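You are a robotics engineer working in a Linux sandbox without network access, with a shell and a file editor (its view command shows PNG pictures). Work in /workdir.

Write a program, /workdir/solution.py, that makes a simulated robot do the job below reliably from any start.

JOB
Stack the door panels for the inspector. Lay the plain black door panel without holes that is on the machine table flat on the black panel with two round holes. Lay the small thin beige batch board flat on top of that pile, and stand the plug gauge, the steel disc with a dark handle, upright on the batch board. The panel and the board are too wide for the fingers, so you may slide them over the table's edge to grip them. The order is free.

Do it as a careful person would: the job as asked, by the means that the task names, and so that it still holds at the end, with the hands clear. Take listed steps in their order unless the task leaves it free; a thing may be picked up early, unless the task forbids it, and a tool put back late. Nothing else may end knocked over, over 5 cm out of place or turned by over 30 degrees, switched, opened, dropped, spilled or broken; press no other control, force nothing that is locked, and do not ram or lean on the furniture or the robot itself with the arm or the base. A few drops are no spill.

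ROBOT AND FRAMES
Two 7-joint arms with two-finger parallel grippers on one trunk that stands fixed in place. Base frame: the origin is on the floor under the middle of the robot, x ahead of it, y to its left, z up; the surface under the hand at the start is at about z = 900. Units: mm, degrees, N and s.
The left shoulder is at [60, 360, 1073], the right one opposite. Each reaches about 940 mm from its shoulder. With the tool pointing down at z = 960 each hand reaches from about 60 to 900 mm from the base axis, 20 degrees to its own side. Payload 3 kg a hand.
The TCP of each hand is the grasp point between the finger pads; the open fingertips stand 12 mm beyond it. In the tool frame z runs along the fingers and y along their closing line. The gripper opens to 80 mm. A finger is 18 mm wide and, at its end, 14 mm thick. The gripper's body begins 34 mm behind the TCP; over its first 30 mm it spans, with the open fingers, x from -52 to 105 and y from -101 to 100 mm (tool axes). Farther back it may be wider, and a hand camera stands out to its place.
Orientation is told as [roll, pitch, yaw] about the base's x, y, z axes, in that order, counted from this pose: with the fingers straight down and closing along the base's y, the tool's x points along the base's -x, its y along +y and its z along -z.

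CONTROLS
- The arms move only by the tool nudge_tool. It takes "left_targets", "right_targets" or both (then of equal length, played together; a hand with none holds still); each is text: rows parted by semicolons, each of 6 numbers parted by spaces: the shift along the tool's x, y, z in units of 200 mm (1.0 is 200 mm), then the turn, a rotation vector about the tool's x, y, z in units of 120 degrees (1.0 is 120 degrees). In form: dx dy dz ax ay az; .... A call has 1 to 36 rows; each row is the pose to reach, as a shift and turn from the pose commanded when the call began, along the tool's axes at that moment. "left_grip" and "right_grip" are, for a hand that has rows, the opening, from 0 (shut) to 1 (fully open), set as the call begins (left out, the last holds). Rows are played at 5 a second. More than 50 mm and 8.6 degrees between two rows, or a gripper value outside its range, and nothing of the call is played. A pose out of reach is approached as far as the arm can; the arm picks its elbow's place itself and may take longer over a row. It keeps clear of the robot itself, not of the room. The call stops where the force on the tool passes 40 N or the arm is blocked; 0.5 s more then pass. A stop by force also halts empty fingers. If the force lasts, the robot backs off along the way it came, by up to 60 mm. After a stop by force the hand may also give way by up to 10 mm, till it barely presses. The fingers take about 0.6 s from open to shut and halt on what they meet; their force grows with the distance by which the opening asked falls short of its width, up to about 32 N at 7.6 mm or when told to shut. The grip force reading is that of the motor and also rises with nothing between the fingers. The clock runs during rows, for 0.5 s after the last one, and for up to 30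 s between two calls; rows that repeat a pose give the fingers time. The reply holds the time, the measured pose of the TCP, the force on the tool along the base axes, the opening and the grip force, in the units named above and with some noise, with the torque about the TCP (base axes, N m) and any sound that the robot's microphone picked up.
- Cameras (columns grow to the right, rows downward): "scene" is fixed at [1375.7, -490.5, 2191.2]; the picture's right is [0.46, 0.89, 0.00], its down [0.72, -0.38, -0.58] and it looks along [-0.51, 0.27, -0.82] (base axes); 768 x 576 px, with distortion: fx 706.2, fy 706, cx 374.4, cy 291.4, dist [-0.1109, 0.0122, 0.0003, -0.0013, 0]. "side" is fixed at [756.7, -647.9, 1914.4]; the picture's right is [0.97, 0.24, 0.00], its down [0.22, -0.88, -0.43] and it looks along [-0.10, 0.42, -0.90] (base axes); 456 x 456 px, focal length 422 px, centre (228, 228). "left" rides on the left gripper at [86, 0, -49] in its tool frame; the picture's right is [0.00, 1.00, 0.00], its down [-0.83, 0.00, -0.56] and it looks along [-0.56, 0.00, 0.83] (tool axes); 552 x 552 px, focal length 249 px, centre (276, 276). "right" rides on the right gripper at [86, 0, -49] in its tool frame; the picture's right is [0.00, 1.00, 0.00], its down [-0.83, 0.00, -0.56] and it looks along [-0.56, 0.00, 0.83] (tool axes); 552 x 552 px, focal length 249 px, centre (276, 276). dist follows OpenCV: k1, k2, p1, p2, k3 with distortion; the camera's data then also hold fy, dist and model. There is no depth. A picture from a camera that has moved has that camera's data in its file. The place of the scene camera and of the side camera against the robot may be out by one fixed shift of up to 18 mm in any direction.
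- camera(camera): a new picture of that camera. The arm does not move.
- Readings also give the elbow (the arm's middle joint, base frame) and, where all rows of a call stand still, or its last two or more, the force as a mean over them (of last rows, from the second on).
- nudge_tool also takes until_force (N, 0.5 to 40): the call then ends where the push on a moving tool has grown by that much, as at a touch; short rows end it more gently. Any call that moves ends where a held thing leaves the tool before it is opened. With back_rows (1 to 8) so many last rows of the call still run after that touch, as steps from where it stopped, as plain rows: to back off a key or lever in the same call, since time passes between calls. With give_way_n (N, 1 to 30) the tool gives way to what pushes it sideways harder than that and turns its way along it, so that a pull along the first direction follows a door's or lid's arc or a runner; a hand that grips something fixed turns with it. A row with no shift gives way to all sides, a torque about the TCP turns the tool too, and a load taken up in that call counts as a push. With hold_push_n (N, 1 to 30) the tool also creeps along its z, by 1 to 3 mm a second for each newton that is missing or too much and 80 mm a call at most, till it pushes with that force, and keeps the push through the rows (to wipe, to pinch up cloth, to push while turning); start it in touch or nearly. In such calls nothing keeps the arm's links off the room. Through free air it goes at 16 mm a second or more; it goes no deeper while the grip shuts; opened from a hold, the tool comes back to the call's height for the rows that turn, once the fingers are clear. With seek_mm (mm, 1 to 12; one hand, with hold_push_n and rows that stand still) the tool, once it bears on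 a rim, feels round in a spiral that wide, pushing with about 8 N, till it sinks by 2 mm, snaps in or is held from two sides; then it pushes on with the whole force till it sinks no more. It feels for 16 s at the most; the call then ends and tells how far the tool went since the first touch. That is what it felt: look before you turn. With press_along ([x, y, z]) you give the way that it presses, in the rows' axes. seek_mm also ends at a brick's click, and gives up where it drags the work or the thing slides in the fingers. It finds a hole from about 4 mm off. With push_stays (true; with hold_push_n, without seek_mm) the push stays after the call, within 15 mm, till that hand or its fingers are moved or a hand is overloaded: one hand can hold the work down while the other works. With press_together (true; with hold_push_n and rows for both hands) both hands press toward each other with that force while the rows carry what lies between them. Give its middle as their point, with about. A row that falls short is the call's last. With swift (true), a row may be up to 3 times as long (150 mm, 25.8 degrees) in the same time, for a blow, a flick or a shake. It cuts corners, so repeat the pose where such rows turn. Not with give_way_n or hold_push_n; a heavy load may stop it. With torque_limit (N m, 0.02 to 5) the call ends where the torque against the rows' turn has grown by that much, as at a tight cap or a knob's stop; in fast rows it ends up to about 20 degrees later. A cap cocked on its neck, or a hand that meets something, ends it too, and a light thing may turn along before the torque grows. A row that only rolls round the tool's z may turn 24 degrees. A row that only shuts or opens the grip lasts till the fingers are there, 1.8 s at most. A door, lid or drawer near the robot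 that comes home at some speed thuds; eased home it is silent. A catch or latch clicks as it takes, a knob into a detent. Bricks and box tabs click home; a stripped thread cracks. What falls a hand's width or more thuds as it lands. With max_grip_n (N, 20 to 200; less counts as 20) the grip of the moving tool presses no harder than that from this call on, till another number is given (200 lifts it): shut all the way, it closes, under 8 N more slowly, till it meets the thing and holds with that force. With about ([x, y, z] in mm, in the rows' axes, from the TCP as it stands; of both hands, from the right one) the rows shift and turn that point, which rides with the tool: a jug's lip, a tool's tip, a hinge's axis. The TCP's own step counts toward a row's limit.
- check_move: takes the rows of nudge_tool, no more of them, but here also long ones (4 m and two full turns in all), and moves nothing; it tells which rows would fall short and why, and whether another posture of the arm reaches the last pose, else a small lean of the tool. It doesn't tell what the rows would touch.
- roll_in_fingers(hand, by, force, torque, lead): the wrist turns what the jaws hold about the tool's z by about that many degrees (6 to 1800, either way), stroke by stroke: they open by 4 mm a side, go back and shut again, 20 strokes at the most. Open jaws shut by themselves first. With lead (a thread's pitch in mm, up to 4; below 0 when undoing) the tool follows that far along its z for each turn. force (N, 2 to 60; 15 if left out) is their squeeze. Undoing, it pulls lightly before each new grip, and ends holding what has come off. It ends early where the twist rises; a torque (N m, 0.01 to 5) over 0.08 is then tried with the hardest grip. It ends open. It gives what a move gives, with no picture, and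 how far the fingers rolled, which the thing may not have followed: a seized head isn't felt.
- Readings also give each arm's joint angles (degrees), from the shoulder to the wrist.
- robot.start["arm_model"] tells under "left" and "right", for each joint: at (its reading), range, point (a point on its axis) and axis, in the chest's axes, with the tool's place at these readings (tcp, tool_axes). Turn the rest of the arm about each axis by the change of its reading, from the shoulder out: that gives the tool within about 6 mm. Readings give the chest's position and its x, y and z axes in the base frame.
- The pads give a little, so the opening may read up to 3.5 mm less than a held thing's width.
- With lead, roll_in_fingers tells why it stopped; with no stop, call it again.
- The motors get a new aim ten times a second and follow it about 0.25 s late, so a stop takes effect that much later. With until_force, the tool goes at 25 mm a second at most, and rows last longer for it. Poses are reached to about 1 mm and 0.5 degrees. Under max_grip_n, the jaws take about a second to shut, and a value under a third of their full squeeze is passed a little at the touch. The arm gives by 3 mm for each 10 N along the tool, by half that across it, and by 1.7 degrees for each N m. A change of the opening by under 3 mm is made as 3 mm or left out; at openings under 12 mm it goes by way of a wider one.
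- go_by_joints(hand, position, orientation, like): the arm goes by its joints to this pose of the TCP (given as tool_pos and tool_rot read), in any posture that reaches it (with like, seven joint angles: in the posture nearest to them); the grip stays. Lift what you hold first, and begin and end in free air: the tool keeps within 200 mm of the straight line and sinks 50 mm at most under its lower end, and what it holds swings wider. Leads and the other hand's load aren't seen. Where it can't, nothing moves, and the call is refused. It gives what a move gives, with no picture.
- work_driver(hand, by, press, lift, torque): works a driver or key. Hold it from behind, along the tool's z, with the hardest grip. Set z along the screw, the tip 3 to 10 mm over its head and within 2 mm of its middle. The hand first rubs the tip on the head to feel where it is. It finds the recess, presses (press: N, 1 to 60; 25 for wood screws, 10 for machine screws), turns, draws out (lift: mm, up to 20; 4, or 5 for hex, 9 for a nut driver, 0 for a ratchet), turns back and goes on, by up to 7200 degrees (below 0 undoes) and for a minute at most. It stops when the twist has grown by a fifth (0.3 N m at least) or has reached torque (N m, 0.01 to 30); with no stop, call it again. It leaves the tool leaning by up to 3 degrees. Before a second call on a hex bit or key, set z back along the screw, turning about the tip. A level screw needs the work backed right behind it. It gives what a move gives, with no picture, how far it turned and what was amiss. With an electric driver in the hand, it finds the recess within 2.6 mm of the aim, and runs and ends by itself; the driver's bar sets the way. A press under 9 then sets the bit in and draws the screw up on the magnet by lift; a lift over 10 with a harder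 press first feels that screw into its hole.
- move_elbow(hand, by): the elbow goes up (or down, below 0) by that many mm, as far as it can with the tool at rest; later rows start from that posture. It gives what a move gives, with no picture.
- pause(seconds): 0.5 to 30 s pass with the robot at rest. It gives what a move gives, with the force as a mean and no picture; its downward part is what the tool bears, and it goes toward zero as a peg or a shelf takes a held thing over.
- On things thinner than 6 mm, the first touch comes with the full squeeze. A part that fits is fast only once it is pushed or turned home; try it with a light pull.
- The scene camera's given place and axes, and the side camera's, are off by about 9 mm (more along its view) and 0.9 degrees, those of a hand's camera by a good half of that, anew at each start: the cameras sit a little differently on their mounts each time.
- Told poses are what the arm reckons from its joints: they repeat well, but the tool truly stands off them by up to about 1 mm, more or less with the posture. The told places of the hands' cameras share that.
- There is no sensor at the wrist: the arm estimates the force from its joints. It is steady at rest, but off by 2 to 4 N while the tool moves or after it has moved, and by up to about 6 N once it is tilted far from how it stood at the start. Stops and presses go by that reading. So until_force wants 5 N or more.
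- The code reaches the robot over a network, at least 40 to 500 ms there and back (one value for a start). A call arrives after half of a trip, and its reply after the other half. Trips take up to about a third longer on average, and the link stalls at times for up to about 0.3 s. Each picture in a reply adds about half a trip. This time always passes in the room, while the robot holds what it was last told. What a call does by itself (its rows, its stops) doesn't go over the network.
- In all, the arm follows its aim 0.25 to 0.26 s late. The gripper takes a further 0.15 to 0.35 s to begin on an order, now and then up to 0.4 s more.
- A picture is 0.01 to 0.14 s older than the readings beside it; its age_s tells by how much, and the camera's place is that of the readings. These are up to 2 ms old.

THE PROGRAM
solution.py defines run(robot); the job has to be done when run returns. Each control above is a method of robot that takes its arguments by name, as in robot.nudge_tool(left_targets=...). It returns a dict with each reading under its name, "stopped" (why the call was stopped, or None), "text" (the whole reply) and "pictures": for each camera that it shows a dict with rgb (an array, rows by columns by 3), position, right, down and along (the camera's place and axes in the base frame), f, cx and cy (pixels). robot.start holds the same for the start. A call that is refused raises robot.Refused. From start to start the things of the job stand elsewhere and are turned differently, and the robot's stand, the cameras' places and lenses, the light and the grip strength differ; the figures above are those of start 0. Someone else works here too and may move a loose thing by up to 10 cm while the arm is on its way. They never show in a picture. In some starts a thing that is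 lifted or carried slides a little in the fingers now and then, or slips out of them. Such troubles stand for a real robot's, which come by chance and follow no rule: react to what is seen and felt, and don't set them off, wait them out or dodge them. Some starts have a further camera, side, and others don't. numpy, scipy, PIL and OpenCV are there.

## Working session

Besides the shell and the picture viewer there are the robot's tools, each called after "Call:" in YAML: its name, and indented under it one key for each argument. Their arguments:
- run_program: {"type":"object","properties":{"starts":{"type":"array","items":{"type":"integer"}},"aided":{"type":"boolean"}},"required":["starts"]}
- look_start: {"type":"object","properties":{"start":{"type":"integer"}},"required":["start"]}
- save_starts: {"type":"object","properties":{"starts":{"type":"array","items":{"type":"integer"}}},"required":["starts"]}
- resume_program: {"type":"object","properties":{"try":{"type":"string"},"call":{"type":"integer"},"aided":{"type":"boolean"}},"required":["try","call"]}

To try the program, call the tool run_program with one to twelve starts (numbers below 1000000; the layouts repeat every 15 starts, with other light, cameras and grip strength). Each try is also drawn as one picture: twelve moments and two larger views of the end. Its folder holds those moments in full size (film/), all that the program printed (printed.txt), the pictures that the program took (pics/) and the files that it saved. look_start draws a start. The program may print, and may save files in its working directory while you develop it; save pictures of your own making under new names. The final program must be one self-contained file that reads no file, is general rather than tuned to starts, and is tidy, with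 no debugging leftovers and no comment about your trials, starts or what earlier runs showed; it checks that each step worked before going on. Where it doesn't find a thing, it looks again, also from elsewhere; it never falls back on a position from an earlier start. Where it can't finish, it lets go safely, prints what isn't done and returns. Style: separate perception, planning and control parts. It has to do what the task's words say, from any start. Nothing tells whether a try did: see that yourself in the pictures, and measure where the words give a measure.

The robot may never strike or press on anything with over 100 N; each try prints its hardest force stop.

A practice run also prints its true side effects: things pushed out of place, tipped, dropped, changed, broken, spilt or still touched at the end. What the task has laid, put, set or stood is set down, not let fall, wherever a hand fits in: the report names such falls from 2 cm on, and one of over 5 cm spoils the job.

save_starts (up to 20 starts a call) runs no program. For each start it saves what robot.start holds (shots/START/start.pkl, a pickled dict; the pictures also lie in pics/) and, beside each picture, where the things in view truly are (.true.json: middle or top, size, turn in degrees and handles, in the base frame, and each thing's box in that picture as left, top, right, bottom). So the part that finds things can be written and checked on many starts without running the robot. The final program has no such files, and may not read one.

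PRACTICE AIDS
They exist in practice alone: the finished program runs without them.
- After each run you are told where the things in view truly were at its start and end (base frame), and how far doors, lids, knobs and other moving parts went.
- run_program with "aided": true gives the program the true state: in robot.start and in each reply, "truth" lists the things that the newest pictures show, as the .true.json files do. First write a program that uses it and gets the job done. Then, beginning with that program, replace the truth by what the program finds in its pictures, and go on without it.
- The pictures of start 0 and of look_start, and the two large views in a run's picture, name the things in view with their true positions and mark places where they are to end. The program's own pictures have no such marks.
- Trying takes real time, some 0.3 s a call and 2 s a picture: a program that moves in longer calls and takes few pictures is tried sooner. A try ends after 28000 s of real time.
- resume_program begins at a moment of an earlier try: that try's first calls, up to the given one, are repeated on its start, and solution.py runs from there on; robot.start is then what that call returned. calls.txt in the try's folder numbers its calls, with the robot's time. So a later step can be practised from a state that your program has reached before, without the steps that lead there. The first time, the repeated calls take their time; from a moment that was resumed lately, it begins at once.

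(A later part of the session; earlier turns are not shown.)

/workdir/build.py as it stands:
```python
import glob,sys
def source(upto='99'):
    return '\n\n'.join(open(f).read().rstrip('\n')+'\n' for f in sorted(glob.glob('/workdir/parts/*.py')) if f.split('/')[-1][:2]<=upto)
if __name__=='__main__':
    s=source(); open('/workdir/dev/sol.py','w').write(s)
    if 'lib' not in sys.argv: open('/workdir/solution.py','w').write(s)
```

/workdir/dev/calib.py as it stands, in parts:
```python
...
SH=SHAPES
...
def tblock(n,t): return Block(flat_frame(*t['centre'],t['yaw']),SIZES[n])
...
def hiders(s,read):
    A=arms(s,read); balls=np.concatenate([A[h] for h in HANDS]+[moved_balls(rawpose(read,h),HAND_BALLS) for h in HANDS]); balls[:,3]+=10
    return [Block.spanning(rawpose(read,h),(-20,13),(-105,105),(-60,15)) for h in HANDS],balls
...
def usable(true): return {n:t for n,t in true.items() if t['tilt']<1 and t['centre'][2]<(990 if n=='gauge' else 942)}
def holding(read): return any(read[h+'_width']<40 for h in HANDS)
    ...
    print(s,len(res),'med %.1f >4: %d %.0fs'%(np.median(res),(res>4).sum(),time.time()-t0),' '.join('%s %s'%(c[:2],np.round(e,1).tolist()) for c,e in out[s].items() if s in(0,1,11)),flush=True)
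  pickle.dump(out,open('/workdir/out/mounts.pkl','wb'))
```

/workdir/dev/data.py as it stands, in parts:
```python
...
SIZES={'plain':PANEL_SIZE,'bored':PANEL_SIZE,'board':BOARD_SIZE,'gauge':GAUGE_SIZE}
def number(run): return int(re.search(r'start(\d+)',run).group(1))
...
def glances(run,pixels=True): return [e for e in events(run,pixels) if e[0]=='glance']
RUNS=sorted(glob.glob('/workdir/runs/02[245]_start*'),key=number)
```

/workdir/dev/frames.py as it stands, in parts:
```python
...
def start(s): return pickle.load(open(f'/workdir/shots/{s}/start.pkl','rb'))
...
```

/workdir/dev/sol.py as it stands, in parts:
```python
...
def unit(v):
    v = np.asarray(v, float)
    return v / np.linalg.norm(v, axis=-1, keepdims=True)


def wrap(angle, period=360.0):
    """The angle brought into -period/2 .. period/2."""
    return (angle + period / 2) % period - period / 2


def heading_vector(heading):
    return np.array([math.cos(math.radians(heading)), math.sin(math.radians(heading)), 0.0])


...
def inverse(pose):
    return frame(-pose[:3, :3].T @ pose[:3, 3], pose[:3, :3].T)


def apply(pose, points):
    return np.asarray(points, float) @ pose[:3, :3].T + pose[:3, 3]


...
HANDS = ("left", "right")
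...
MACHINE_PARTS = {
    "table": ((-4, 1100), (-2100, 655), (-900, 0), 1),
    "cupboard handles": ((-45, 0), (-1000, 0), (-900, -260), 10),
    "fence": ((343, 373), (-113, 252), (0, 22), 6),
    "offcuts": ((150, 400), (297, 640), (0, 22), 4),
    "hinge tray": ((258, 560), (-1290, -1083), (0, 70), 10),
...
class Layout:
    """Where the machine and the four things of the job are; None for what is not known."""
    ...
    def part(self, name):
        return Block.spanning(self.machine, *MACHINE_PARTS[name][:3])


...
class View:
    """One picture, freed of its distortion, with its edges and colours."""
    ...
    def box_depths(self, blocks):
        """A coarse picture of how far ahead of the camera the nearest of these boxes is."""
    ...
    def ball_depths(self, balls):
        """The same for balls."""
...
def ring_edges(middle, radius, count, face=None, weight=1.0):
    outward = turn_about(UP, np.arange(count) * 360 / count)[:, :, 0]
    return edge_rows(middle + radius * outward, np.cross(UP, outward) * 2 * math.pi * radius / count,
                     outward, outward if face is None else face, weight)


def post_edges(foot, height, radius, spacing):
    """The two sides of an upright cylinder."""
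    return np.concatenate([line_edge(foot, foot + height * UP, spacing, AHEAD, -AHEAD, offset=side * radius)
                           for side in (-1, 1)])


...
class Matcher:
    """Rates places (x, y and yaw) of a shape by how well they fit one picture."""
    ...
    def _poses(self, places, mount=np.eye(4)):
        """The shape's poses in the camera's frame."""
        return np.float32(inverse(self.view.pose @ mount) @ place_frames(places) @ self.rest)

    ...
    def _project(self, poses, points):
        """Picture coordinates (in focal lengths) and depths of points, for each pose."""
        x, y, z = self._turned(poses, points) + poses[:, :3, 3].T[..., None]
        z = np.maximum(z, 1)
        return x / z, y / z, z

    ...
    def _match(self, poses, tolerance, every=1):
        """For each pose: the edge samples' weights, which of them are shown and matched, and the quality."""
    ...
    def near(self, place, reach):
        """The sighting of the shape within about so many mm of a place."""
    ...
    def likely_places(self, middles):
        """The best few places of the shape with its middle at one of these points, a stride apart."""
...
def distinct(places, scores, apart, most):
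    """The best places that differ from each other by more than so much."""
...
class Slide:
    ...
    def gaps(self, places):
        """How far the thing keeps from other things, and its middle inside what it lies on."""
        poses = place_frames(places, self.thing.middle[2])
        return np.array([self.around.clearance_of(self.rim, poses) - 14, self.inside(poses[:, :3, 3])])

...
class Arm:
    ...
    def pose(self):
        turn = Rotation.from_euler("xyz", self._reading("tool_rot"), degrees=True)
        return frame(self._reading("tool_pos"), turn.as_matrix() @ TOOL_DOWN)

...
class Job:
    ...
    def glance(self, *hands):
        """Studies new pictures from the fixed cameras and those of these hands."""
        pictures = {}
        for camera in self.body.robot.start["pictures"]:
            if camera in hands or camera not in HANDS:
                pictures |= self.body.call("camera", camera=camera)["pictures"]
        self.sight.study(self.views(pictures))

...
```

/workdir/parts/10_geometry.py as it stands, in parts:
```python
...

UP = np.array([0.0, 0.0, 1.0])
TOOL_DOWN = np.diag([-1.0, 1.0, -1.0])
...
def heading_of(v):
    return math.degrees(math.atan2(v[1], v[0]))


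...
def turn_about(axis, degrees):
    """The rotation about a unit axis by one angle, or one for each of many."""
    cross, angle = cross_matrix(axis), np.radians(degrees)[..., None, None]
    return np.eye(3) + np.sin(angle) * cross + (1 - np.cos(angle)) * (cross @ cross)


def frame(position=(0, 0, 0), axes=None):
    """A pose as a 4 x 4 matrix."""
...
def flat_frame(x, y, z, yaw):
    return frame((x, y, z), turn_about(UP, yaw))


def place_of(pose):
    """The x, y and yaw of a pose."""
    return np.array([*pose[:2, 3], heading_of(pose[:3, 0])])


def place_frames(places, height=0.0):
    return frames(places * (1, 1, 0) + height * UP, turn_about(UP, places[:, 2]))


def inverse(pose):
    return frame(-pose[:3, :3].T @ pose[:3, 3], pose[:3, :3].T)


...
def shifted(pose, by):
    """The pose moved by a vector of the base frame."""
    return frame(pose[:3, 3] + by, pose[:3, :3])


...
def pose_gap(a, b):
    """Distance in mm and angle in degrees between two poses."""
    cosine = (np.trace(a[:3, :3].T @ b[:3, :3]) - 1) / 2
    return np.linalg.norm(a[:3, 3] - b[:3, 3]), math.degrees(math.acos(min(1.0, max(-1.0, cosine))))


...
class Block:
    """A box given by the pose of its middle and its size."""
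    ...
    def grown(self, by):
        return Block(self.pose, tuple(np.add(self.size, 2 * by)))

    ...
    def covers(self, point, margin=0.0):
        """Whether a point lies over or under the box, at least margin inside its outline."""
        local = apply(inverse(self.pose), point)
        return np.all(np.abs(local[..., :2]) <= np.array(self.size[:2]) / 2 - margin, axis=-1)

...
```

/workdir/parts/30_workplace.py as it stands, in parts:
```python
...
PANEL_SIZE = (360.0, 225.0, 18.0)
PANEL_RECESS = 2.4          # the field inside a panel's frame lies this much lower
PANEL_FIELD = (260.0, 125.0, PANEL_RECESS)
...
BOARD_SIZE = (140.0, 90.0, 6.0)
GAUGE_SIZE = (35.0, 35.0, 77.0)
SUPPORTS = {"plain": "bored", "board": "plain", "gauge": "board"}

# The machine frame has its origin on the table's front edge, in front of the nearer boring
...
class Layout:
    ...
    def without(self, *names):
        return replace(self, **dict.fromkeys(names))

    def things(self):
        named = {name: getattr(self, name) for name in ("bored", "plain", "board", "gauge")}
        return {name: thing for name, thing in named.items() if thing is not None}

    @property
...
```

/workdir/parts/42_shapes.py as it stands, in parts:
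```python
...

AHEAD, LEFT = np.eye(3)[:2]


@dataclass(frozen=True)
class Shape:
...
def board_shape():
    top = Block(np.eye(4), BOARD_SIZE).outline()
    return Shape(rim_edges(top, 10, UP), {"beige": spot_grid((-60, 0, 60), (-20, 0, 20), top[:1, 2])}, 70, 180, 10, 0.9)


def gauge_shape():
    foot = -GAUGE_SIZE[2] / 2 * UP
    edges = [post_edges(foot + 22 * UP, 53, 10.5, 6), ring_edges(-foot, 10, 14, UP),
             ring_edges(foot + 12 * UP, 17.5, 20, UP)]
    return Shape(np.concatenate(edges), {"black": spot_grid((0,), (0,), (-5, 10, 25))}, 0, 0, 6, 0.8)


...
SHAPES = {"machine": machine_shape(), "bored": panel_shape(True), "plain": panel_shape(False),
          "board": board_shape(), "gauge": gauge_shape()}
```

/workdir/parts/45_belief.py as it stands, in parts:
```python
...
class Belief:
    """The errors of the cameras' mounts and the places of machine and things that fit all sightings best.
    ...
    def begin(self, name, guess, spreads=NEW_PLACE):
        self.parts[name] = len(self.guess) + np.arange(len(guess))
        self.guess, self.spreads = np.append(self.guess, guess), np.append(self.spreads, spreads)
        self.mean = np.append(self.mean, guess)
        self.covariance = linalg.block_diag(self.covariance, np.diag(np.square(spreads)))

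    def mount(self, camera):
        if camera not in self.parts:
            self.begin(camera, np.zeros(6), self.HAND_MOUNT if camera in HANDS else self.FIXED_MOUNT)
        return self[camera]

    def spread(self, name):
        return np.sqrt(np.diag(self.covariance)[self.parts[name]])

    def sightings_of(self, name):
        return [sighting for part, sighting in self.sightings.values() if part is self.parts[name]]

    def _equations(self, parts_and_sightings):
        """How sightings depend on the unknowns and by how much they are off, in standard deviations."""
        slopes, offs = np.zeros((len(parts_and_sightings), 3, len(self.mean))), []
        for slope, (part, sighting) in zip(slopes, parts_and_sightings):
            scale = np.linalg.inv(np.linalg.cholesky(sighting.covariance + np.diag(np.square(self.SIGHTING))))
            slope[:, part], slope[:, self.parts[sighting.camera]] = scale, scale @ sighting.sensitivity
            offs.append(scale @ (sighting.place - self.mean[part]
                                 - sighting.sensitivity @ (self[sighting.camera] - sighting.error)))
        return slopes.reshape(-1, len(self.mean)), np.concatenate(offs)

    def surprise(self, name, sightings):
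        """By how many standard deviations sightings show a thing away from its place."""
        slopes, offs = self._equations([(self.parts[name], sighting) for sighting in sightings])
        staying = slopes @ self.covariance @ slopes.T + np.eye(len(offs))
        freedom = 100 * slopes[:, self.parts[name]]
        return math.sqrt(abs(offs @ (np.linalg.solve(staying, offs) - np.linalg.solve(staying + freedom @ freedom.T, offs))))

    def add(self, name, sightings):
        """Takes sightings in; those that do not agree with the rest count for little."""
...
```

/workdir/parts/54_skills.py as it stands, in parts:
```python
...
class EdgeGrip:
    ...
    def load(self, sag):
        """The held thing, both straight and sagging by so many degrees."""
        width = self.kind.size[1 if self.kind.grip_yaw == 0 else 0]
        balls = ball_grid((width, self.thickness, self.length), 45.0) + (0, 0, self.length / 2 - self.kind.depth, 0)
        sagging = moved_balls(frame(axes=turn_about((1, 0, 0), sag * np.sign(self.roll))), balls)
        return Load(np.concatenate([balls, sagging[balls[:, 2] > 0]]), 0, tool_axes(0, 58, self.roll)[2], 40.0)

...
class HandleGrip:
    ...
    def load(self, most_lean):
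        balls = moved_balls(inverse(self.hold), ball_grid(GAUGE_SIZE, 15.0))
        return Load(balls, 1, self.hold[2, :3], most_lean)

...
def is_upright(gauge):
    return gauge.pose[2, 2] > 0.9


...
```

```bash
cd /workdir; grep -h -c "STEP square" runs/02[245]_*/notes.txt | tr '\n' ' '; echo; grep "MOVED" runs/02[245]_*/notes.txt | cut -c6-140 | head -20; cat > dev/dbg2.py <<'E'
from calib import *
for r in RUNS:
    t=glances(r,False)[-1][4]; b=tblock('bored',t['bored']); p=tblock('plain',t['plain'])
    print(number(r),np.round(apply(inverse(b.pose),p.middle)[:2]),round(wrap(p.yaw-b.yaw,180),1),t['board']['centre'][2],t['board']['tilt'],end=' | ')
E
cd dev; python3 dbg2.py; cd ..; sed -n 1,60p parts/52_motion.py; grep -n "def rest_fits" -A32 parts/52_motion.py
```

```text
1 0 1 2 0 0 1 0 2 0 0 0 0 0 0 
024_start1/notes.txt:   [2] MOVED plain [714.0, -177.0, 909.0] -> [883.0, 778.0, 1052.0] 116.0 -44.0 0
024_start1/notes.txt:   [3] MOVED plain [883.0, 778.0, 1052.0] -> [714.0, -177.0, 909.0] -44.0 116.0 0
024_start1/notes.txt:   [3] MOVED plain [714.0, -177.0, 909.0] -> [883.0, 778.0, 1052.0] 116.0 -44.0 0
024_start1/notes.txt:   [3] MOVED plain [883.0, 778.0, 1052.0] -> [885.0, 778.0, 1034.0] -44.0 -45.0 0
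024_start1/notes.txt:   [3] MOVED plain [885.0, 778.0, 1034.0] -> [883.0, 778.0, 1016.0] -45.0 -44.0 0
024_start1/notes.txt:   [3] MOVED plain [883.0, 778.0, 1016.0] -> [885.0, 779.0, 980.0] -44.0 -45.0 0
024_start1/notes.txt:   [3] MOVED plain [885.0, 779.0, 980.0] -> [885.0, 778.0, 962.0] -45.0 -44.0 0
024_start1/notes.txt:   [4] MOVED plain [885.0, 778.0, 962.0] -> [714.0, -177.0, 909.0] -44.0 116.0 0
024_start1/notes.txt:   [4] MOVED plain [714.0, -177.0, 909.0] -> [883.0, 778.0, 1052.0] 116.0 -44.0 0
024_start1/notes.txt:   [5] MOVED plain [883.0, 778.0, 1052.0] -> [714.0, -177.0, 909.0] -44.0 116.0 0
024_start1/notes.txt:   [48] MOVED plain [714.0, -177.0, 909.0] -> [883.0, 778.0, 1052.0] 116.0 -44.0 0
024_start1/notes.txt:   [48] MOVED plain [883.0, 778.0, 1052.0] -> [885.0, 778.0, 1034.0] -44.0 -45.0 0
024_start1/notes.txt:   [48] MOVED plain [885.0, 778.0, 1034.0] -> [883.0, 778.0, 1016.0] -45.0 -44.0 0
024_start1/notes.txt:   [48] MOVED plain [883.0, 778.0, 1016.0] -> [883.0, 778.0, 998.0] -44.0 -45.0 0
024_start1/notes.txt:   [48] MOVED plain [883.0, 778.0, 998.0] -> [885.0, 779.0, 980.0] -45.0 -45.0 0
024_start1/notes.txt:   [48] MOVED plain [885.0, 779.0, 980.0] -> [885.0, 778.0, 962.0] -45.0 -44.0 0
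024_start1/notes.txt:   [48] MOVED plain [885.0, 778.0, 962.0] -> [883.0, 780.0, 944.0] -44.0 -44.0 0
024_start1/notes.txt:   [48] MOVED plain [883.0, 780.0, 944.0] -> [883.0, 779.0, 926.0] -44.0 -45.0 0
024_start1/notes.txt:   [48] MOVED plain [883.0, 779.0, 926.0] -> [884.0, 779.0, 908.0] -45.0 -44.0 0
024_start1/notes.txt:   [48] MOVED plain [884.0, 779.0, 908.0] -> [883.0, 779.0, 890.0] -44.0 -44.0 0
0 [-0. -6.] 0.0 936.0 0 | 1 [ -0. -10.] 0.0 936.0 0 | 2 [ 3. 14.] 0.0 936.0 0 | 3 [3. 0.] 0.0 936.0 0 | 5 [ 1. 12.] 0.0 936.0 0 | 6 [-1.  5.] 0.0 936.0 0 | 7 [ 1. -1.] -3.0 936.0 0 | 8 [-2. -6.] 0.0 936.0 0 | 9 [-1. -4.] 0.0 936.0 0 | 10 [-1. 13.] 0.0 936.0 0 | 11 [-1. -2.] 1.0 936.0 0 | 12 [-1. -2.] -1.0 936.0 0 | 13 [-1.  1.] 0.0 936.0 0 | 14 [-1.  1.] 1.0 936.0 0 | 34 [0. 4.] 0.0 936.0 0 | # ======================================================================================
# Planning: motions of one arm
# ======================================================================================

JOINT_LEVERS = np.array([9.0, 9.0, 6.0, 7.0, 3.5, 4.0, 2.0])    # mm that the arm moves for a degree
AMPLE = 25.0                # a clearance of this many mm is all that is asked for


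def joint_distance(a, b):
    return np.abs(a - b) @ JOINT_LEVERS


def tightness(clearance):
    """The cost of having less than ample clearance."""
    lack = np.clip(AMPLE - clearance, 0, 1e3)
    return 1.5 * lack + lack ** 2 / 5


@dataclass
class Course:
    """Named legs of tool poses that a hand goes through one after the other."""
    legs: dict
    cost: float = 0.0
    opening: float = FULL_OPENING
    manner: object = None       # how the hand slides the thing
    place: np.ndarray = None    # where the thing lies that the course picks up
    outcome: np.ndarray = None  # the pose in which the course leaves the thing

    @cached_property
    def steps(self):
        poses = [pose for leg in self.legs.values() for pose in leg]
        return np.concatenate([poses[:1], interpolate(poses[0], poses[1:])]) if poses[1:] else np.array(poses)


@dataclass
class Fit:
    """A course, and postures in which an arm can go through it."""
    hand: str
    course: Course
    postures: np.ndarray
    clearance: float

    @property
    def cost(self):
        return self.course.cost + tightness(self.clearance)


def padded(runs):
    """Runs of poses as one array; the shorter ones stand still at their ends."""
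    longest = max(len(run) for run in runs)
    return np.array([run[np.minimum(np.arange(longest), len(run) - 1)] for run in runs])


def starting_postures(space, tools, most):
    """For each tool pose up to so many free postures that differ well: numbers and postures."""
    source, postures, clearance = space.postures_for(np.reshape(tools, (-1, 4, 4)), least=2.0, spacing=6.0)
    chosen = []
    for number in np.unique(source):
        own = np.flatnonzero(source == number)
        worth = np.minimum(clearance[own], 2 * AMPLE) + AMPLE
235:def rest_fits(space):
236-    """Postures in which an idle arm is folded up beside the robot."""
237-    postures = np.array([(turn, lean, 0, bend, 0, 180 - bend - lean, 0)
238-                         for turn in range(-150, -30, 10) for lean, bend in ((-30, 130), (-45, 140), (-20, 110))],
239-                        float)
240-    fits = [Fit(space.hand, Course({"rest": [space.model.tool(posture)]}, abs(posture[0] + 100) + max(0, 80 - gap)),
241-                posture[None], gap) for posture, gap in zip(postures, space.clearance(postures)) if gap >= AMPLE]
242-    return sorted(fits, key=lambda fit: fit.cost)
```

```bash
cd /workdir; grep "MOVED bored" runs/02[245]_*/notes.txt | cut -c6-140 | head; grep -h -A3 "STEP square" runs/024_start{2,7}/notes.txt | cut -c1-150 | head -12; sed -n 60,234p parts/52_motion.py
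```

```text
STEP square ('plain',) 238.0
  stroke right pinches 5 steps; goal [ 465. -590. -141.] cl 41 from thing [ -0. -88.  19.]
  touched 0.5 49.4 [0.7, 1.4, 1.1]
  slid [-0.  -0.2 -0.6] 49.8 [1.3, 2.3, 0.8]
        worth = np.minimum(clearance[own], 2 * AMPLE) + AMPLE
        apart = np.full(len(own), 1e4)
        for _ in range(min(most, len(own))):
            best = np.argmax(apart * worth)
            chosen.append(own[best])
            apart = np.minimum(apart, joint_distance(postures[own], postures[own[best]]))
    return source[chosen], postures[chosen]


def fit_courses(space, courses, most=8):
    """All found ways in which the arm can go through one of the courses, the best first."""
    if not courses:
        return []
    reached, _, _ = space.postures_for([course.steps[-1] for course in courses])
    courses = [courses[number] for number in np.unique(reached)]
    if not courses:
        return []
    source, postures = starting_postures(space, [course.steps[0] for course in courses], most)
    paths, clearance = space.follow(postures, padded([course.steps for course in courses])[source])
    fits = [Fit(space.hand, courses[number], path[:len(courses[number].steps)], least)
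            for number, path, least in zip(source, paths, clearance[:, -1]) if least >= 0]
    return sorted(fits, key=lambda fit: fit.cost)


def course_clearance(space, posture, steps):
    """The least clearance of the arm when it goes through the steps from this posture."""
    return space.follow(np.array([posture]), steps[None])[1][0, -1]


class Router:
    """Finds a way from one of the starts to one of the goals by growing a tree from either side.

    Its lines are straight between postures, bent only to keep a load level.
    """

    STEP = 40.0

    def __init__(self, space, starts, goals, wanted, random):
        self.space, self.wanted, self.random = space, wanted, random
        self.starts, self.goals = np.array(starts), np.array(goals)
        self.ends = np.concatenate([self.starts, self.goals])
        self.at_ends = space.clearance(self.ends)

    def find(self, rounds):
        """The postures of a way in short steps and the numbers of its start and goal, or None."""
        trees = [[[start] for start in self.starts], [[goal] for goal in self.goals]]
        side, grown, aims = 0, trees[0], [np.zeros((0, 7))] * 2
        for round_ in range(2 * rounds):
            ways = self._join(grown, trees[1 - side])
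            if ways:
                way = min(ways, key=self._length)
                way = self._shorten(way if side == 0 else way[::-1])
                return (way, int(joint_distance(self.starts, way[0]).argmin()),
                        int(joint_distance(self.goals, way[-1]).argmin()))
            if round_ % 10 == 0:
                more = self._free_postures()
                aims = [np.concatenate([own, more]) for own in aims]
            side = round_ % 2
            if not len(aims[side]):
                break
            grown, aims[side] = self._grow(trees[side], trees[1 - side], aims[side])
        return None

    @staticmethod
    def _length(way):
        return np.linalg.norm(np.diff(way, axis=0) * JOINT_LEVERS, axis=1).sum()

    def _spare(self, postures):
        """The clearance beyond what is needed; near the way's ends less will do."""
        needed = (self.at_ends - 2 + 0.03 * joint_distance(postures[:, None], self.ends)).min(1)
        return self.space.clearance(postures) - np.minimum(needed, self.wanted)

    def _lines(self, starts, ends):
        """The free beginning of each line, as postures, and whether that is all of it."""
        counts = np.ceil(joint_distance(starts, ends) / self.STEP).astype(int) + 1
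        postures = self.space.levelled(np.concatenate(
            [np.linspace(start, end, count + 1) for start, end, count in zip(starts, ends, counts)]))
        free = self._spare(postures) >= 0
        free[1:] &= joint_distance(postures[1:], postures[:-1]) < 2.5 * self.STEP
        firsts = np.cumsum(counts + 1)[:-1]
        return [(line[1:], True) if ok[1:].all() else (line[1:1 + np.argmin(ok[1:])], False)
                for line, ok in zip(np.split(postures, firsts), np.split(free, firsts))]

    def _creep(self, stems, aims, steps=14, tries=8):
        """Lengthens branches toward their aims by small steps that feel round what is in the way."""
        branches, going = [list(stem) for stem in stems], np.arange(len(stems))
        for _ in range(steps):
            tips = np.array([branches[number][-1] for number in going])
            left = (aims[going] - tips) * JOINT_LEVERS
            moves = unit(unit(left + 1e-6)[:, None] + self.random.normal(0, 0.5, (len(going), tries, 7)))
            trials = self.space.levelled((tips[:, None] + 0.7 * self.STEP * moves / JOINT_LEVERS).reshape(-1, 7))
            spare, trials = self._spare(trials).reshape(-1, tries), trials.reshape(-1, tries, 7)
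            gain = (np.linalg.norm(left, axis=1)[:, None]
                    - np.linalg.norm((aims[going, None] - trials) * JOINT_LEVERS, axis=2))
            worth = np.where(spare >= 0, gain + 1.5 * np.minimum(spare, 12), -np.inf)
            for number, trial, value in zip(going, trials, worth):
                if value.max() > 0:
                    branches[number].append(trial[value.argmax()])
            going = going[worth.max(1) > 0]
            if not len(going):
                break
        return branches

    @staticmethod
    def _nearest(tree, postures):
        tips = spatial.cKDTree([branch[-1] * JOINT_LEVERS for branch in tree])
        distances, numbers = tips.query(postures * JOINT_LEVERS, p=1)
        return [tree[number] for number in numbers], distances

    def _join(self, branches, other_tree):
        """Reaches from the other tree toward the branches; gives the ways that this completes."""
        stems, distances = self._nearest(other_tree, np.array([branch[-1] for branch in branches]))
        branches, stems = zip(*[(branches[number], stems[number]) for number in np.argsort(distances)[:4]])
        aims = np.array([branch[-1] for branch in branches])
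        for _ in range(2):
            lines = self._lines(np.array([stem[-1] for stem in stems]), aims)
            stems = [stem + list(line) for stem, (line, _) in zip(stems, lines)]
            ways = [np.array(branch[:-1] + stem[::-1]) for branch, stem, (_, whole) in zip(branches, stems, lines)
                    if whole]
            if ways:
                return ways
            stems = self._creep(stems, aims)
        other_tree += stems
        return []

    def _free_postures(self, count=1200):
        """Free postures whose tools are scattered around the straight ways between the ends."""
        space, random = self.space, self.random
        first, last = (random.choice(space.model.tools(ends), count) for ends in (self.starts, self.goals))
        places = first[:, :3, 3] + random.random((count, 1)) * (last - first)[:, :3, 3]
        places += random.normal((0, 0, 50), (80, 80, 70), (count, 3))
        axes = np.where(random.random((count, 1, 1)) < 0.5, first, last)[:, :3, :3]
        tilt_axis = np.eye(3)[1 if space.load is None else space.load.level_axis]
        tools = frames(places, turn_about(UP, random.normal(0, 50, count)) @ axes
                       @ turn_about(tilt_axis, random.normal(0, 30, count)))
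        tools = tools[space.tool_clearance(tools) > self.wanted + 4]
        source, postures, _ = space.postures_for(tools, self.wanted + 4, spacing=15.0)
        return postures[random.random(len(source)) < 5 / np.bincount(source)[source]]

    def _grow(self, tree, other_tree, aims, count=10):
        """Adds branches toward some of the aims, those near both trees first; gives the rest too."""
        stems, distances = self._nearest(tree, aims)
        order = distances * self.random.uniform(0.7, 1.5, len(aims)) + 0.6 * self._nearest(other_tree, aims)[1]
        chosen = np.argsort(order + 1e4 * (distances < 4 * self.STEP))[:count]
        grown = self._creep([stems[number] for number in chosen], aims[chosen], steps=22)
        tree += grown
        return grown, np.delete(aims, chosen, axis=0)

    def _shorten(self, way):
        for round_ in range(16):
            firsts = self.random.integers(0, len(way), 6)
            pairs = np.column_stack([firsts, np.minimum(firsts + self.random.integers(4, 40, 6), len(way) - 1)])
            if round_ < 3:
                pairs[0, 0], pairs[1, 1] = 0, len(way) - 1
            lines = self._lines(*way[pairs.T])
            free_from, parts = 0, []
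            for (first, last), (line, whole) in sorted(zip(pairs, lines), key=lambda cut: tuple(cut[0])):
                if whole and free_from <= first < last:
                    parts += [way[free_from:first + 1], line[:-1]]
                    free_from = last
            way = np.concatenate(parts + [way[free_from:]])
        return way


def plan_approach(space, start, fits, random):
    """A way to the beginning of one of the fits, by their cost and nearness: way and fit, or None."""
    fits = sorted(fits, key=lambda fit: fit.cost + joint_distance(start, fit.postures[0]) / 60)
    for count, wanted, rounds in ((2, AMPLE, 4), (8, AMPLE, 15), (30, AMPLE / 2, 40), (30, 4, 60)):
        goals = [fit.postures[0] for fit in fits[:count]]
        found = goals and Router(space, [start], goals, wanted, random).find(rounds)
        if found:
            return found[0], fits[found[2]]
    return None
```

```bash
cd /workdir; python3 - <<'E'
def sub(p,a,b,n=1):
    s=open(p).read(); assert a in s,(p,a); open(p,'w').write(s.replace(a,b))
sub('parts/30_workplace.py','''SUPPORTS = {"plain": "bored", "board": "plain", "gauge": "board"}
''','''SIZES = {"bored": PANEL_SIZE, "plain": PANEL_SIZE, "board": BOARD_SIZE, "gauge": GAUGE_SIZE}   # from the bottom up
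SUPPORTS = {upper: lower for lower, upper in itertools.pairwise(SIZES)}
TABLE_HEIGHT = 900.0
''')
sub('parts/30_workplace.py','''        named = {name: getattr(self, name) for name in ("bored", "plain", "board", "gauge")}
        return {name: thing for name, thing in named.items() if thing is not None}
''','''        return {name: getattr(self, name) for name in SIZES if getattr(self, name) is not None}

    def below(self, name):
        """The things that come before this one in the pile, wherever they are."""
        return list(self.without(*list(SIZES)[list(SIZES).index(name):]).things().values())

    def above(self, name):
        return list(self.without(*list(SIZES)[:list(SIZES).index(name) + 1]).things().values())
''')
s=open('parts/30_workplace.py').read().rstrip('\n')+'''

    def floor_under(self, name, points):
        """The height at which a thing would find support at these points."""
        heights = np.full(len(points), self.table_height)
        for thing in self.below(name):
            in_field = (thing.size == PANEL_SIZE) & Block(thing.pose, PANEL_FIELD).covers(points)
            tops = thing.top - PANEL_RECESS * in_field - (points - thing.middle)[:, :2] @ thing.pose[:2, 2]
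            heights = np.where(thing.covers(points * (1, 1, 0) + thing.top * UP, 4), np.maximum(heights, tops), heights)
        return heights

    def resting_pose(self, name, place, lying=False):
        """The pose in which a thing comes to rest at a place (x, y and yaw)."""
        size, level = np.array(SIZES[name]), flat_frame(*place[:2], 0, place[2])
        if name == "gauge":
            floor = self.floor_under(name, level[None, :3, 3])[0]
            return level @ (frame((0, 0, floor + 14), turn_about(LEFT, 96)) if lying else frame((0, 0, floor + size[2] / 2)))
        grid = np.array(list(itertools.product(*np.linspace(-size / 2, size / 2, 21).T[:2], [0])))
        slope_x, slope_y, height = optimize.linprog(UP, -(grid + UP), -self.floor_under(name, apply(level, grid)),
                                                    bounds=(None, None)).x
        axes = turn_about(LEFT, -math.degrees(math.atan(slope_x))) @ turn_about(AHEAD, math.degrees(math.atan(slope_y)))
        return level @ frame((0, 0, height + size[2] / 2), axes)
'''
open('parts/30_workplace.py','w').write(s)
sub('parts/10_geometry.py','UP = np.array([0.0, 0.0, 1.0])','AHEAD, LEFT, UP = np.eye(3)')
sub('parts/42_shapes.py','''AHEAD, LEFT = np.eye(3)[:2]


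''','')
sub('parts/42_shapes.py','''"board": board_shape(), "gauge": gauge_shape()}''','''"board": board_shape(), "gauge": gauge_shape()}
LYING_GAUGE = replace(SHAPES["gauge"], lever=40, period=360, stride=8)''')
E
grep -n "lying\|is_upright\|pose\[2, 2\]" parts/54_skills.py | head; grep -n "class GaugeTransfer" -A62 parts/54_skills.py
```

```text
39:    """The thing lying flat at a place (x, y, yaw), at the same height."""
478:def is_upright(gauge):
479:    return gauge.pose[2, 2] > 0.9
483:    """Plans how the gauge, standing or lying, gets upright onto the board."""
489:        if is_upright(self.thing):
500:        return self.spaces[hand].without("gauge").holding(grip.load(35.0 if is_upright(self.thing) else 125.0))
510:                         3 if is_upright(self.thing) else 0)
482:class GaugeTransfer(TransferPlanner):
483-    """Plans how the gauge, standing or lying, gets upright onto the board."""
484-
485-    HEADINGS = range(0, 360, 20)
486-
487-    def __init__(self, spaces, random):
488-        super().__init__(spaces, "gauge", random)
489-        if is_upright(self.thing):
490-            self.grips = [HandleGrip(*numbers) for numbers in (
491-                (90, 0), (70, 0), (56, 0), (48, 0), (68, 180), (45, 180), (20, 180), (10, 180, 3, 20), (4, 180, 3, 15))]
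492-            self.poses = [flat_frame(*self.thing.middle, heading) for heading in self.HEADINGS]
493-        else:
494-            self.grips = [HandleGrip(pitch, 180, 6.0) for pitch in (20, 12)]
495-            axis = self.thing.pose[:3, 2]
496-            level = unit(np.cross(UP, axis))
497-            self.poses = [frame(self.thing.middle, np.column_stack([np.cross(level, axis), level, axis]))]
498-
499-    def loaded(self, hand, grip):
500-        return self.spaces[hand].without("gauge").holding(grip.load(35.0 if is_upright(self.thing) else 125.0))
501-
502-    @staticmethod
503-    def _fit(space, courses, least):
504-        gaps = [space.hand_clearance(course.steps).min() for course in courses]
505-        return fit_courses(space, [replace(course, cost=course.cost + max(0.0, AMPLE - gap))
506-                                   for course, gap in zip(courses, gaps) if gap >= least], most=5)
507-
508-    def picks(self, hand, grip):
509-        return self._fit(self.loaded(hand, grip), [grip.pick(pose) for pose in self.poses],
510-                         3 if is_upright(self.thing) else 0)
511-
512-    def puts(self, hand, grip):
513-        foot = np.array([*self.support.middle[:2], self.support.top])
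514-        return self._fit(self.loaded(hand, grip), [grip.put(foot, heading) for heading in self.HEADINGS], 8)
515-
516-    def plan(self):
517-        return self._plan(self.picks)
```

```bash
cd /workdir; python3 - <<'E'
def sub(p,a,b,n=1):
    s=open(p).read(); assert a in s,(p,a); open(p,'w').write(s.replace(a,b))
sub('parts/10_geometry.py','heading_of(pose[:3, 0])])','heading_of(pose[:3, 1]) - 90])')
sub('parts/54_skills.py','''def is_upright(gauge):
    return gauge.pose[2, 2] > 0.9


''','')
s=open('parts/54_skills.py').read().replace('is_upright(self.thing)','is_upright(self.thing.pose)'); open('parts/54_skills.py','w').write(s)
sub('parts/10_geometry.py','def inverse(pose):','''def is_upright(pose):
    return pose[2, 2] > 0.7


def inverse(pose):''')
E
cat > parts/46_sight.py <<'E'
# ======================================================================================
# Perception: keeping track of the machine and the things
# ======================================================================================

HIDING_PARTS = ("near bit", "far bit", "near head", "far head", "head carriers", "carrier arms", "control box", "gantry")
WORK_AREA = ((-20, 630), (-1300, 600))          # in the machine frame: where a thing is searched for


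def machine_places():
    """All the ways that the machine may stand before the robot."""
    yaws, distances, shifts = np.meshgrid(np.arange(-90, 91, 2.5), np.arange(225, 700, 25), np.arange(-400, 1100, 25))
    origins = turn_about(UP, yaws.ravel())[:, :2, :2] @ np.column_stack([distances.ravel(), shifts.ravel()])[..., None]
    return np.column_stack([origins[..., 0], yaws.ravel()])


def rest_of(pose):
    """The height and tilt of a pose."""
    return inverse(place_frames(place_of(pose)[None])[0]) @ pose


@dataclass(frozen=True)
class Guess:
    """A pose in which something may be, and what each picture shows there."""
    pose: np.ndarray
    sightings: list

    @property
    def evidence(self):
        return sum(max(sighting.evidence, sighting.evidence / 4) for sighting in self.sightings)

    @property
    def good(self):
        return sorted((sighting for sighting in self.sightings if sighting.is_good), key=lambda one: -one.evidence)

    @property
    def is_convincing(self):
        return any(sighting.is_whole for sighting in self.sightings)


class Finder:
    """Finds the machine or one of the things in the pictures of one glance."""

    def __init__(self, name, layout, views, depths):
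        """depths tell for each view what robot and machine hide."""
        self.name, self.layout, self.views = name, layout, views
        upper = [thing.grown(3) for thing in (layout.things().values() if name == "machine" else layout.above(name))]
        self.depths = [np.where(np.isfinite(view.box_depths(upper)), 0, depth) for view, depth in zip(views, depths)]

    def matchers(self, pose):
        shape = SHAPES[self.name] if is_upright(pose) else LYING_GAUGE
        return [Matcher(view, shape, rest_of(pose), depths) for view, depths in zip(self.views, self.depths)]

    def check(self, pose, reach=50.0):
        """What the pictures show at a pose, or clearly enough within reach of it."""
        sightings = []
        for matcher in self.matchers(pose):
            close = matcher.near(place_of(pose), 10.0)
            wide = matcher.near(place_of(pose), reach) if close.quality < 0.95 and close.extent and reach > 10 else close
            sightings.append(wide if wide.is_whole and wide.evidence > 1.1 * close.evidence + 5 else close)
        return Guess(pose, sightings)

    def machine_guesses(self):
        matchers, places = self.matchers(frame(TABLE_HEIGHT * UP)), machine_places()
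        evidence = sum(matcher.evidence(places, 20.0, every=3) for matcher in matchers)
        return [Guess(place_frames(place[None], TABLE_HEIGHT)[0], [matcher.near(place, 50.0) for matcher in matchers])
                for place in distinct(places, evidence, (70, 70, 6), 16)]

    def thing_guesses(self, numbers, around, radius, lying=False):
        """The most likely poses within a radius, by the views with these numbers."""
        stride = (LYING_GAUGE if lying else SHAPES[self.name]).stride
        grid = np.array(np.meshgrid(*(np.arange(*span, stride) for span in WORK_AREA), [0])).reshape(3, -1).T
        middles = apply(self.layout.machine, grid)
        middles = middles[np.linalg.norm((middles - around)[:, :2], axis=1) < radius]
        floors = np.round((self.layout.floor_under(self.name, middles) - TABLE_HEIGHT) / 6) * 6
        on_table = Layout(self.layout.machine).resting_pose(self.name, np.zeros(3), lying)
        found = []
        for floor in np.unique(np.append(floors, 0)):
            rest = shifted(on_table, floor * UP)
            for matcher in np.array(self.matchers(rest))[numbers]:
                found += [(matcher.sighting(place), rest)
                          for place in matcher.likely_places(middles[(floors == floor) | (floor == 0)])]
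        found = sorted((pair for pair in found if pair[0].quality > 0.6 and pair[0].share > 0.4),
                       key=lambda pair: -pair[0].evidence)
        return [self.check(place_frames(sighting.place[None])[0] @ rest) for sighting, rest in found[:4]]

    def other_rests(self, guess):
        """The guess tried on the bare table, and as the things under it would carry it."""
        place = guess.good[0].place if guess.good else place_of(guess.pose)
        poses = [guess.pose]
        for layout in (self.layout, Layout(self.layout.machine)):
            pose = layout.resting_pose(self.name, place, not is_upright(guess.pose))
            if all(np.any(np.greater(pose_gap(rest_of(pose), rest_of(other)), (3.0, 1.5))) for other in poses):
                poses.append(pose)
        return [self.check(pose) for pose in poses[1:]]


class Sight:
    """Keeps the layout up to date from the pictures that it is given."""

    NEAR = 550.0                # a hand's camera this near shows a thing well
    FARTHEST_MOVE = 140.0       # of a thing that the robot has not touched

    def __init__(self):
        self.belief = Belief()
        self.rests = {}         # height and tilt of all that has a place
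        self.held = None

    @property
    def layout(self):
        poses = {name: place_frames(self.belief[name][None])[0] @ rest for name, rest in self.rests.items()}
        doubt = max(0.0, 3 * self.belief.spread("machine")[:2].max() - 12) if "machine" in poses else 0.0
        return Layout(poses.get("machine"), doubt=doubt,
                      **{name: Block(poses[name], size) for name, size in SIZES.items() if name in poses})

    def is_sure(self, name):
        """Whether a thing has been seen from close by since it was last moved."""
        return name in self.rests and self.belief.spread(name)[:2].max() < 5 and any(
            sighting.is_whole and sighting.camera in HANDS and sighting.distance < self.NEAR
            for sighting in self.belief.sightings_of(name))

    def expect(self, name, thing):
        """Takes note that a thing has been moved to about that place; None if it is in a hand."""
        self.held = name if thing is None else None
        self.rests.pop(name, None)
        if thing is not None:
            self._begin(name, thing.pose)

    def _begin(self, name, pose):
        self.belief.begin(name, place_of(pose))
        self.rests[name] = rest_of(pose)

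    def study(self, pictures, blocks, balls):
        """Takes in the pictures of one glance; the boxes and balls are those of the robot and its load."""
        views = [View(camera, picture, self.belief.mount(camera)) for camera, picture in pictures.items()
                 if picture["position"][2] > TABLE_HEIGHT + 50]
        depths = [np.minimum(view.box_depths(blocks), view.ball_depths(balls)) for view in views]
        self._follow_machine(Finder("machine", self.layout, views, depths))
        parts = [self.layout.part(name).grown(0.85 * MACHINE_PARTS[name][3]) for name in HIDING_PARTS]
        depths = [np.minimum(depth, view.box_depths(parts)) for view, depth in zip(views, depths)]
        for name in SIZES:
            if name != self.held:
                self._follow(Finder(name, self.layout, views, depths))

    def _follow_machine(self, finder):
        if "machine" in self.rests:
            guess = finder.check(self.layout.machine, 10.0 + self.layout.doubt)
        else:
            guess = max(finder.machine_guesses(), key=lambda guess: guess.evidence)
            self._begin("machine", guess.pose)
        if guess.good:
            self.belief.add("machine", guess.good)

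    def _follow(self, finder):
        name, thing, sure = finder.name, getattr(finder.layout, finder.name), self.is_sure(finder.name)
        best = known = thing and finder.check(thing.pose)

        def consider(guesses):
            least = 1.05 * max(0.0, best.evidence) + 12 if best else 0.0
            return max((guess for guess in guesses if guess.is_convincing and guess.evidence > least),
                       key=lambda guess: guess.evidence, default=best)

        if sure:
            numbers = [number for number, one in enumerate(known.sightings) if one.share > 0.4 and not one.is_good]
        else:
            numbers = list(range(len(finder.views)))
        around, radius = (thing.middle, self.FARTHEST_MOVE) if sure else (0.0, np.inf)
        for lying in (False, True)[:1 + (name == "gauge")]:
            if numbers and not (best and any(one.is_whole and one.distance < self.NEAR for one in best.sightings)):
                best = consider(finder.thing_guesses(numbers, around, radius, lying))
        if best and not (sure and best is known):
            best = consider(finder.other_rests(best))
        if not best or not best.good:
            return
        if best is not known or sure and self.belief.surprise(name, best.good) > 4.5:
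            self._begin(name, place_frames(best.good[0].place[None])[0] @ rest_of(best.pose))
        self.belief.add(name, best.good)
E
python3 - <<'E'
def sub(p,a,b,n=1):
    s=open(p).read(); assert a in s,(p,a); open(p,'w').write(s.replace(a,b))
sub('/workdir/parts/45_belief.py','''            offs.append(scale @ (sighting.place - self.mean[part]
                                 - sighting.sensitivity @ (self[sighting.camera] - sighting.error)))
''','''            off = sighting.place - self.mean[part] - sighting.sensitivity @ (self[sighting.camera] - sighting.error)
            offs.append(scale @ (off[0], off[1], wrap(off[2])))
''')
E
python3 build.py lib; cat > dev/tstart.py <<'E'
from calib import *
from frames import start
def err(L,Tr,n):
    a,b=(L.machine,Tr.machine) if n=='machine' else (getattr(L,n) and getattr(L,n).pose,getattr(Tr,n).pose)
    if a is None: return '%s -'%n[:2]
    d=Tr.machine[:3,:3].T@(a[:3,3]-b[:3,3]); y=wrap(place_of(a)[2]-place_of(b)[2],SH[n].period or 1e-9)
    return '%s %.0f,%.0f%s%s'%(n[:2],d[0],d[1],' %.1fd'%y if abs(y)>.6 else '',' z%.0f!'%d[2] if abs(d[2])>3 else '')+('!!' if np.abs(d).max()>25 or abs(y)>4 else '')
if __name__=='__main__':
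  for s in map(int,sys.argv[1:]):
    d=start(s); t0=time.time(); S=Sight(); S.study(d['pictures'],*hiders(s,d)); L=S.layout; Tr=T.layout(s)
    print(s,'%.0fs doubt %.0f |'%(time.time()-t0,L.doubt),' | '.join(err(L,Tr,n)+('*' if S.is_sure(n) else '') for n in SH),flush=True)
E
cat > dev/par.sh <<'E'
#!/bin/bash
# par.sh script args... : runs the script on two halves of the args
export OMP_NUM_THREADS=1 OPENBLAS_NUM_THREADS=1; cd /workdir/dev; s=$1; shift; a=(); b=(); i=0
for x in "$@"; do if (( i++ % 2 )); then b+=($x); else a+=($x); fi; done
python3 $s "${a[@]}" > /tmp/a.txt 2>&1 & python3 $s "${b[@]}" > /tmp/b.txt 2>&1; wait; cat /tmp/a.txt /tmp/b.txt | sort -s -n -k1,1
E
chmod +x dev/par.sh; dev/par.sh tstart.py $(seq 0 34)
```

```text
0 12s doubt 0 | ma 2,3 | bo 2,1* | pl 1,2* | bo 3,2* | ga -289,-42 z-24!!!
1 10s doubt 0 | ma -2,-1 | bo -5,-1* | pl -2,2 -0.8d | bo -5,4 | ga -4,-0*
2 11s doubt 5 | ma -0,7 | bo -1,-1* | pl 22,-411 75.4d!! | bo -6,-7 | ga 0,0
3 9s doubt 1 | ma -2,-3 | bo -2,3* | pl -3,-3 | bo -4,1 | ga 1,3*
4 10s doubt 2 | ma 4,-3 | bo 3,1* | pl 9,-532 -74.6d!! | bo 3,-1 | ga 6,3
5 12s doubt 0 | ma 0,-11 | bo 2,-6* | pl 2,-5* | bo 1,-8* | ga -366,-312 z-24!!!*
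6 10s doubt 0 | ma 4,1 | bo 4,-1* | pl 4,1* | bo 4,-5* | ga -354,-96 z-24!!!
7 10s doubt 3 | ma -3,-1 | bo -2,-0* | pl 78,-575 24.3d!!* | bo -2,0 | ga -4,-1
8 9s doubt 6 | ma -17,19 | bo -13,6 | pl -31,-635 -50.7d!! | bo -11,3 | ga -12,10
9 10s doubt 0 | ma -1,-4 | bo -1,0* | pl -3,-1 | bo 0,0* | ga 1,2
10 11s doubt 0 | ma 1,-0 | bo -1,2* | pl 4,-668 38.0d!!* | bo -2,0* | ga -266,-132 z-6!!!*
11 8s doubt 0 | ma -6,-5 | bo -7,-4 0.7d* | pl -38,8 -3.3d!! | bo -8,-8* | ga -9,-1*
12 10s doubt 0 | ma 4,3 | bo 5,3 | pl 6,3 | bo 6,1 -0.7d* | ga -166,596 z-24!!!
13 10s doubt 1 | ma -1,-3 | bo 2,0* | pl 1,1* | bo 1,-0* | ga -322,56 z-6!!!*
14 10s doubt 0 | ma -6,2 | bo -1,-1* | pl -4,0* | bo -0,-2* | ga -271,-376 z-24!!!*
15 8s doubt 0 | ma -6,-2 | bo -3,-1* | pl -5,-2 | bo -1,0 | ga -3,-1*
16 8s doubt 0 | ma -0,-0 | bo 2,0* | pl 2,-1* | bo 1,-1 | ga 1,-0*
17 11s doubt 0 | ma 2,-9 | bo 2,-9 | pl 3,-11 0.6d | bo -1,-11 | ga -484,-209 z-24!!!
18 10s doubt 0 | ma 3,7 | bo 4,2* | pl 5,3* | bo 4,2 | ga 4,2*
19 11s doubt 0 | ma -0,0 | bo 1,2* | pl 1,3* | bo 2,2 | ga 0,2
20 11s doubt 0 | ma 2,-5 | bo 1,1* | pl 2,4* | bo -0,-0* | ga 2,2
21 11s doubt 0 | ma -3,0 | bo 1,-1* | pl 39,-692 -26.2d!!* | bo 4,6* | ga -1,-1
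22 9s doubt 4 | ma -15,-14 0.9d | bo -7,2* | pl 70,-607 25.2d!! | bo -5,3 | ga -109,-137 z18!!!
23 11s doubt 0 | ma -3,-1 | bo 2,-1* | pl -5,-2 0.9d* | bo 3,-2 1.0d | ga -1,-1
24 10s doubt 2 | ma 1,-2 | bo 2,-2* | pl 7,-1 | bo 1,-3* | ga -323,211 z18!!!*
25 12s doubt 0 | ma -5,-5 | bo -0,8* | pl -5,51!! | bo -2,1* | ga -230,-365 z-6!!!
26 10s doubt 0 | ma -3,-4 | bo -3,2 0.7d | pl 83,-655 19.6d!!* | bo -5,-4* | ga -4,3*
27 12s doubt 0 | ma -1,2 | bo -1,3 | pl -3,3 | bo 0,4* | ga -281,442 z-6!!!
28 12s doubt 0 | ma 2,7 | bo 2,3* | pl 2,5* | bo 1,3* | ga 3,3
29 9s doubt 0 | ma -2,4 | bo -3,3* | pl -1,-9 | bo -2,3* | ga -1,-1*
30 10s doubt 0 | ma 6,-0 | bo 4,3* | pl -12,-641 22.1d z18!!! | bo 6,0 0.7d | ga -295,85 z-24!!!
31 9s doubt 0 | ma -1,-4 | bo 3,-4* | pl 2,-3* | bo 5,-6 | ga 2,-3*
32 12s doubt 0 | ma 6,-2 | bo 3,-1* | pl 6,0 | bo -2,-2 | ga -443,106 z-6!!!*
33 9s doubt 2 | ma -0,-2 | bo -0,2* | pl 5,-1* | bo -1,3 | ga 2,2*
34 10s doubt 1 | ma -9,-11 | bo -9,-1* | pl -7,-1* | bo -8,-4 -0.9d | ga -3,-2
```

```bash
cd /workdir; cat > dev/fitgauge.py <<'E'
from calib import *
E=pickle.load(open('/workdir/out/mounts.pkl','rb')); V=[]; C=[]
for r in RUNS:
    s=number(r)
    for gi,(_,call,pics,read,true) in enumerate(glances(r)):
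        t=usable(true).get('gauge')
        if holding(read) or not t: continue
        for c,p in pics.items():
            d=np.array(t['centre'])-p['position']
            if (c in HANDS and (np.linalg.norm(d)>450 or unit(d)@p['along']<.75) or c not in HANDS and gi%6!=1) or p['position'][2]<960: continue
            v=View(c,p,E[s][c]); dep=depths(v,s,read,true,'gauge'); m=Matcher(v,SH['gauge'],frame((0,0,t['centre'][2])),dep); g=m.near(np.array([*t['centre'][:2],0.]),4)
            if g.share<.9 or g.quality<.6: continue
            tone=np.log(cv2.GaussianBlur(v.rgb.mean(-1),(0,0),.7)+20)
            def tn(P):
                x,y,z=m._project(m._poses(g.place[None]),np.float32(P)); return tone[np.int32(y*v.focus+v.centre[1]+.5),np.int32(x*v.focus+v.centre[0]+.5)][0]
            C.append((c in HANDS,g.quality,g.extent,tn([14*heading_vector(a)-26*UP for a in range(0,360,45)]).mean()-tn([(0,0,z) for z in(-5,10,25)]).mean()))
            if c in HANDS and len(V)<70: v.gaps=v.gaps.astype(np.float16); v.rgb=None; V.append((m,g.place))
C=np.array(C)
for h in(1,0): print(h,(C[:,0]==h).sum(),np.percentile(C[C[:,0]==h,1:],(2,10,50,90),axis=0).T.round(2).tolist())
def rate(edges):
    W=M=0
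    for m,pl in V:
        m.shape=replace(SH['gauge'],edges=edges); m.BLUR=1.; w,sh,ma,q=m._match(m._poses(pl[None]),0.); W+=(w*sh).sum(); M+=(w*sh*ma).sum()
    return round(W/len(V)),round(M/W,2)
f=-38.5*UP
print('post r',[(r,rate(post_edges(f+26*UP,48,r,6))) for r in(9,9.5,10,10.5,11,11.5)])
print('post z',[(z,rate(post_edges(f+z*UP,6,10.5,3))) for z in range(12,72,8)])
print('top',[(r,z,rate(ring_edges(f+z*UP,r,14,UP))[1]) for r in(9,10,11) for z in(75,76,77,78)])
print('disc',[(r,z,rate(ring_edges(f+z*UP,r,20,UP))[1]) for r in(16.5,17.5) for z in(8,10,12,14,16)])
print('foot',[(r,z,rate(ring_edges(f+z*UP,r,20))) for r in(16.5,17.5) for z in(0,2)])
print('neck',[(r,z,rate(ring_edges(f+z*UP,r,14))[1]) for r in(7,8,9,10) for z in(12,14,17)])
print('discside',rate(post_edges(f,12,17.5,6)))
E
export OMP_NUM_THREADS=1 OPENBLAS_NUM_THREADS=1; cd dev; python3 fitgauge.py 2>&1 | sed 's/np.float[0-9]*//g'
```

```text
1 59 [[0.8, 0.88, 1.01, 1.21], [148.69, 172.38, 191.44, 270.66], [-0.04, 0.16, 0.4, 0.64]]
0 85 [[0.68, 0.76, 0.89, 0.99], [79.77, 83.02, 109.72, 146.65], [0.21, 0.31, 0.6, 0.81]]
post r [(9, (44, (0.35))), (9.5, (44, (0.44))), (10, (44, (0.66))), (10.5, (44, (0.83))), (11, (44, (0.7))), (11.5, (44, (0.44)))]
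post z [(12, (5, (0.26))), (20, (5, (0.81))), (28, (5, (0.83))), (36, (5, (0.83))), (44, (5, (0.87))), (52, (6, (0.82))), (60, (6, (0.81))), (68, (6, (0.81)))]
top [(9, 75, (0.44)), (9, 76, (0.5)), (9, 77, (0.58)), (9, 78, (0.58)), (10, 75, (0.61)), (10, 76, (0.69)), (10, 77, (0.74)), (10, 78, (0.72)), (11, 75, (0.53)), (11, 76, (0.52)), (11, 77, (0.49)), (11, 78, (0.46))]
disc [(16.5, 8, (0.35)), (16.5, 10, (0.4)), (16.5, 12, (0.42)), (16.5, 14, (0.42)), (16.5, 16, (0.41)), (17.5, 8, (0.49)), (17.5, 10, (0.57)), (17.5, 12, (0.68)), (17.5, 14, (0.64)), (17.5, 16, (0.58))]
foot [(16.5, 0, (25, (0.49))), (16.5, 2, (25, (0.43))), (17.5, 0, (27, (0.56))), (17.5, 2, (27, (0.5)))]
neck [(7, 12, (0.66)), (7, 14, (0.49)), (7, 17, (0.37)), (8, 12, (0.68)), (8, 14, (0.63)), (8, 17, (0.47)), (9, 12, (0.35)), (9, 14, (0.53)), (9, 17, (0.53)), (10, 12, (0.21)), (10, 14, (0.36)), (10, 17, (0.43))]
discside (9, (0.55))
```

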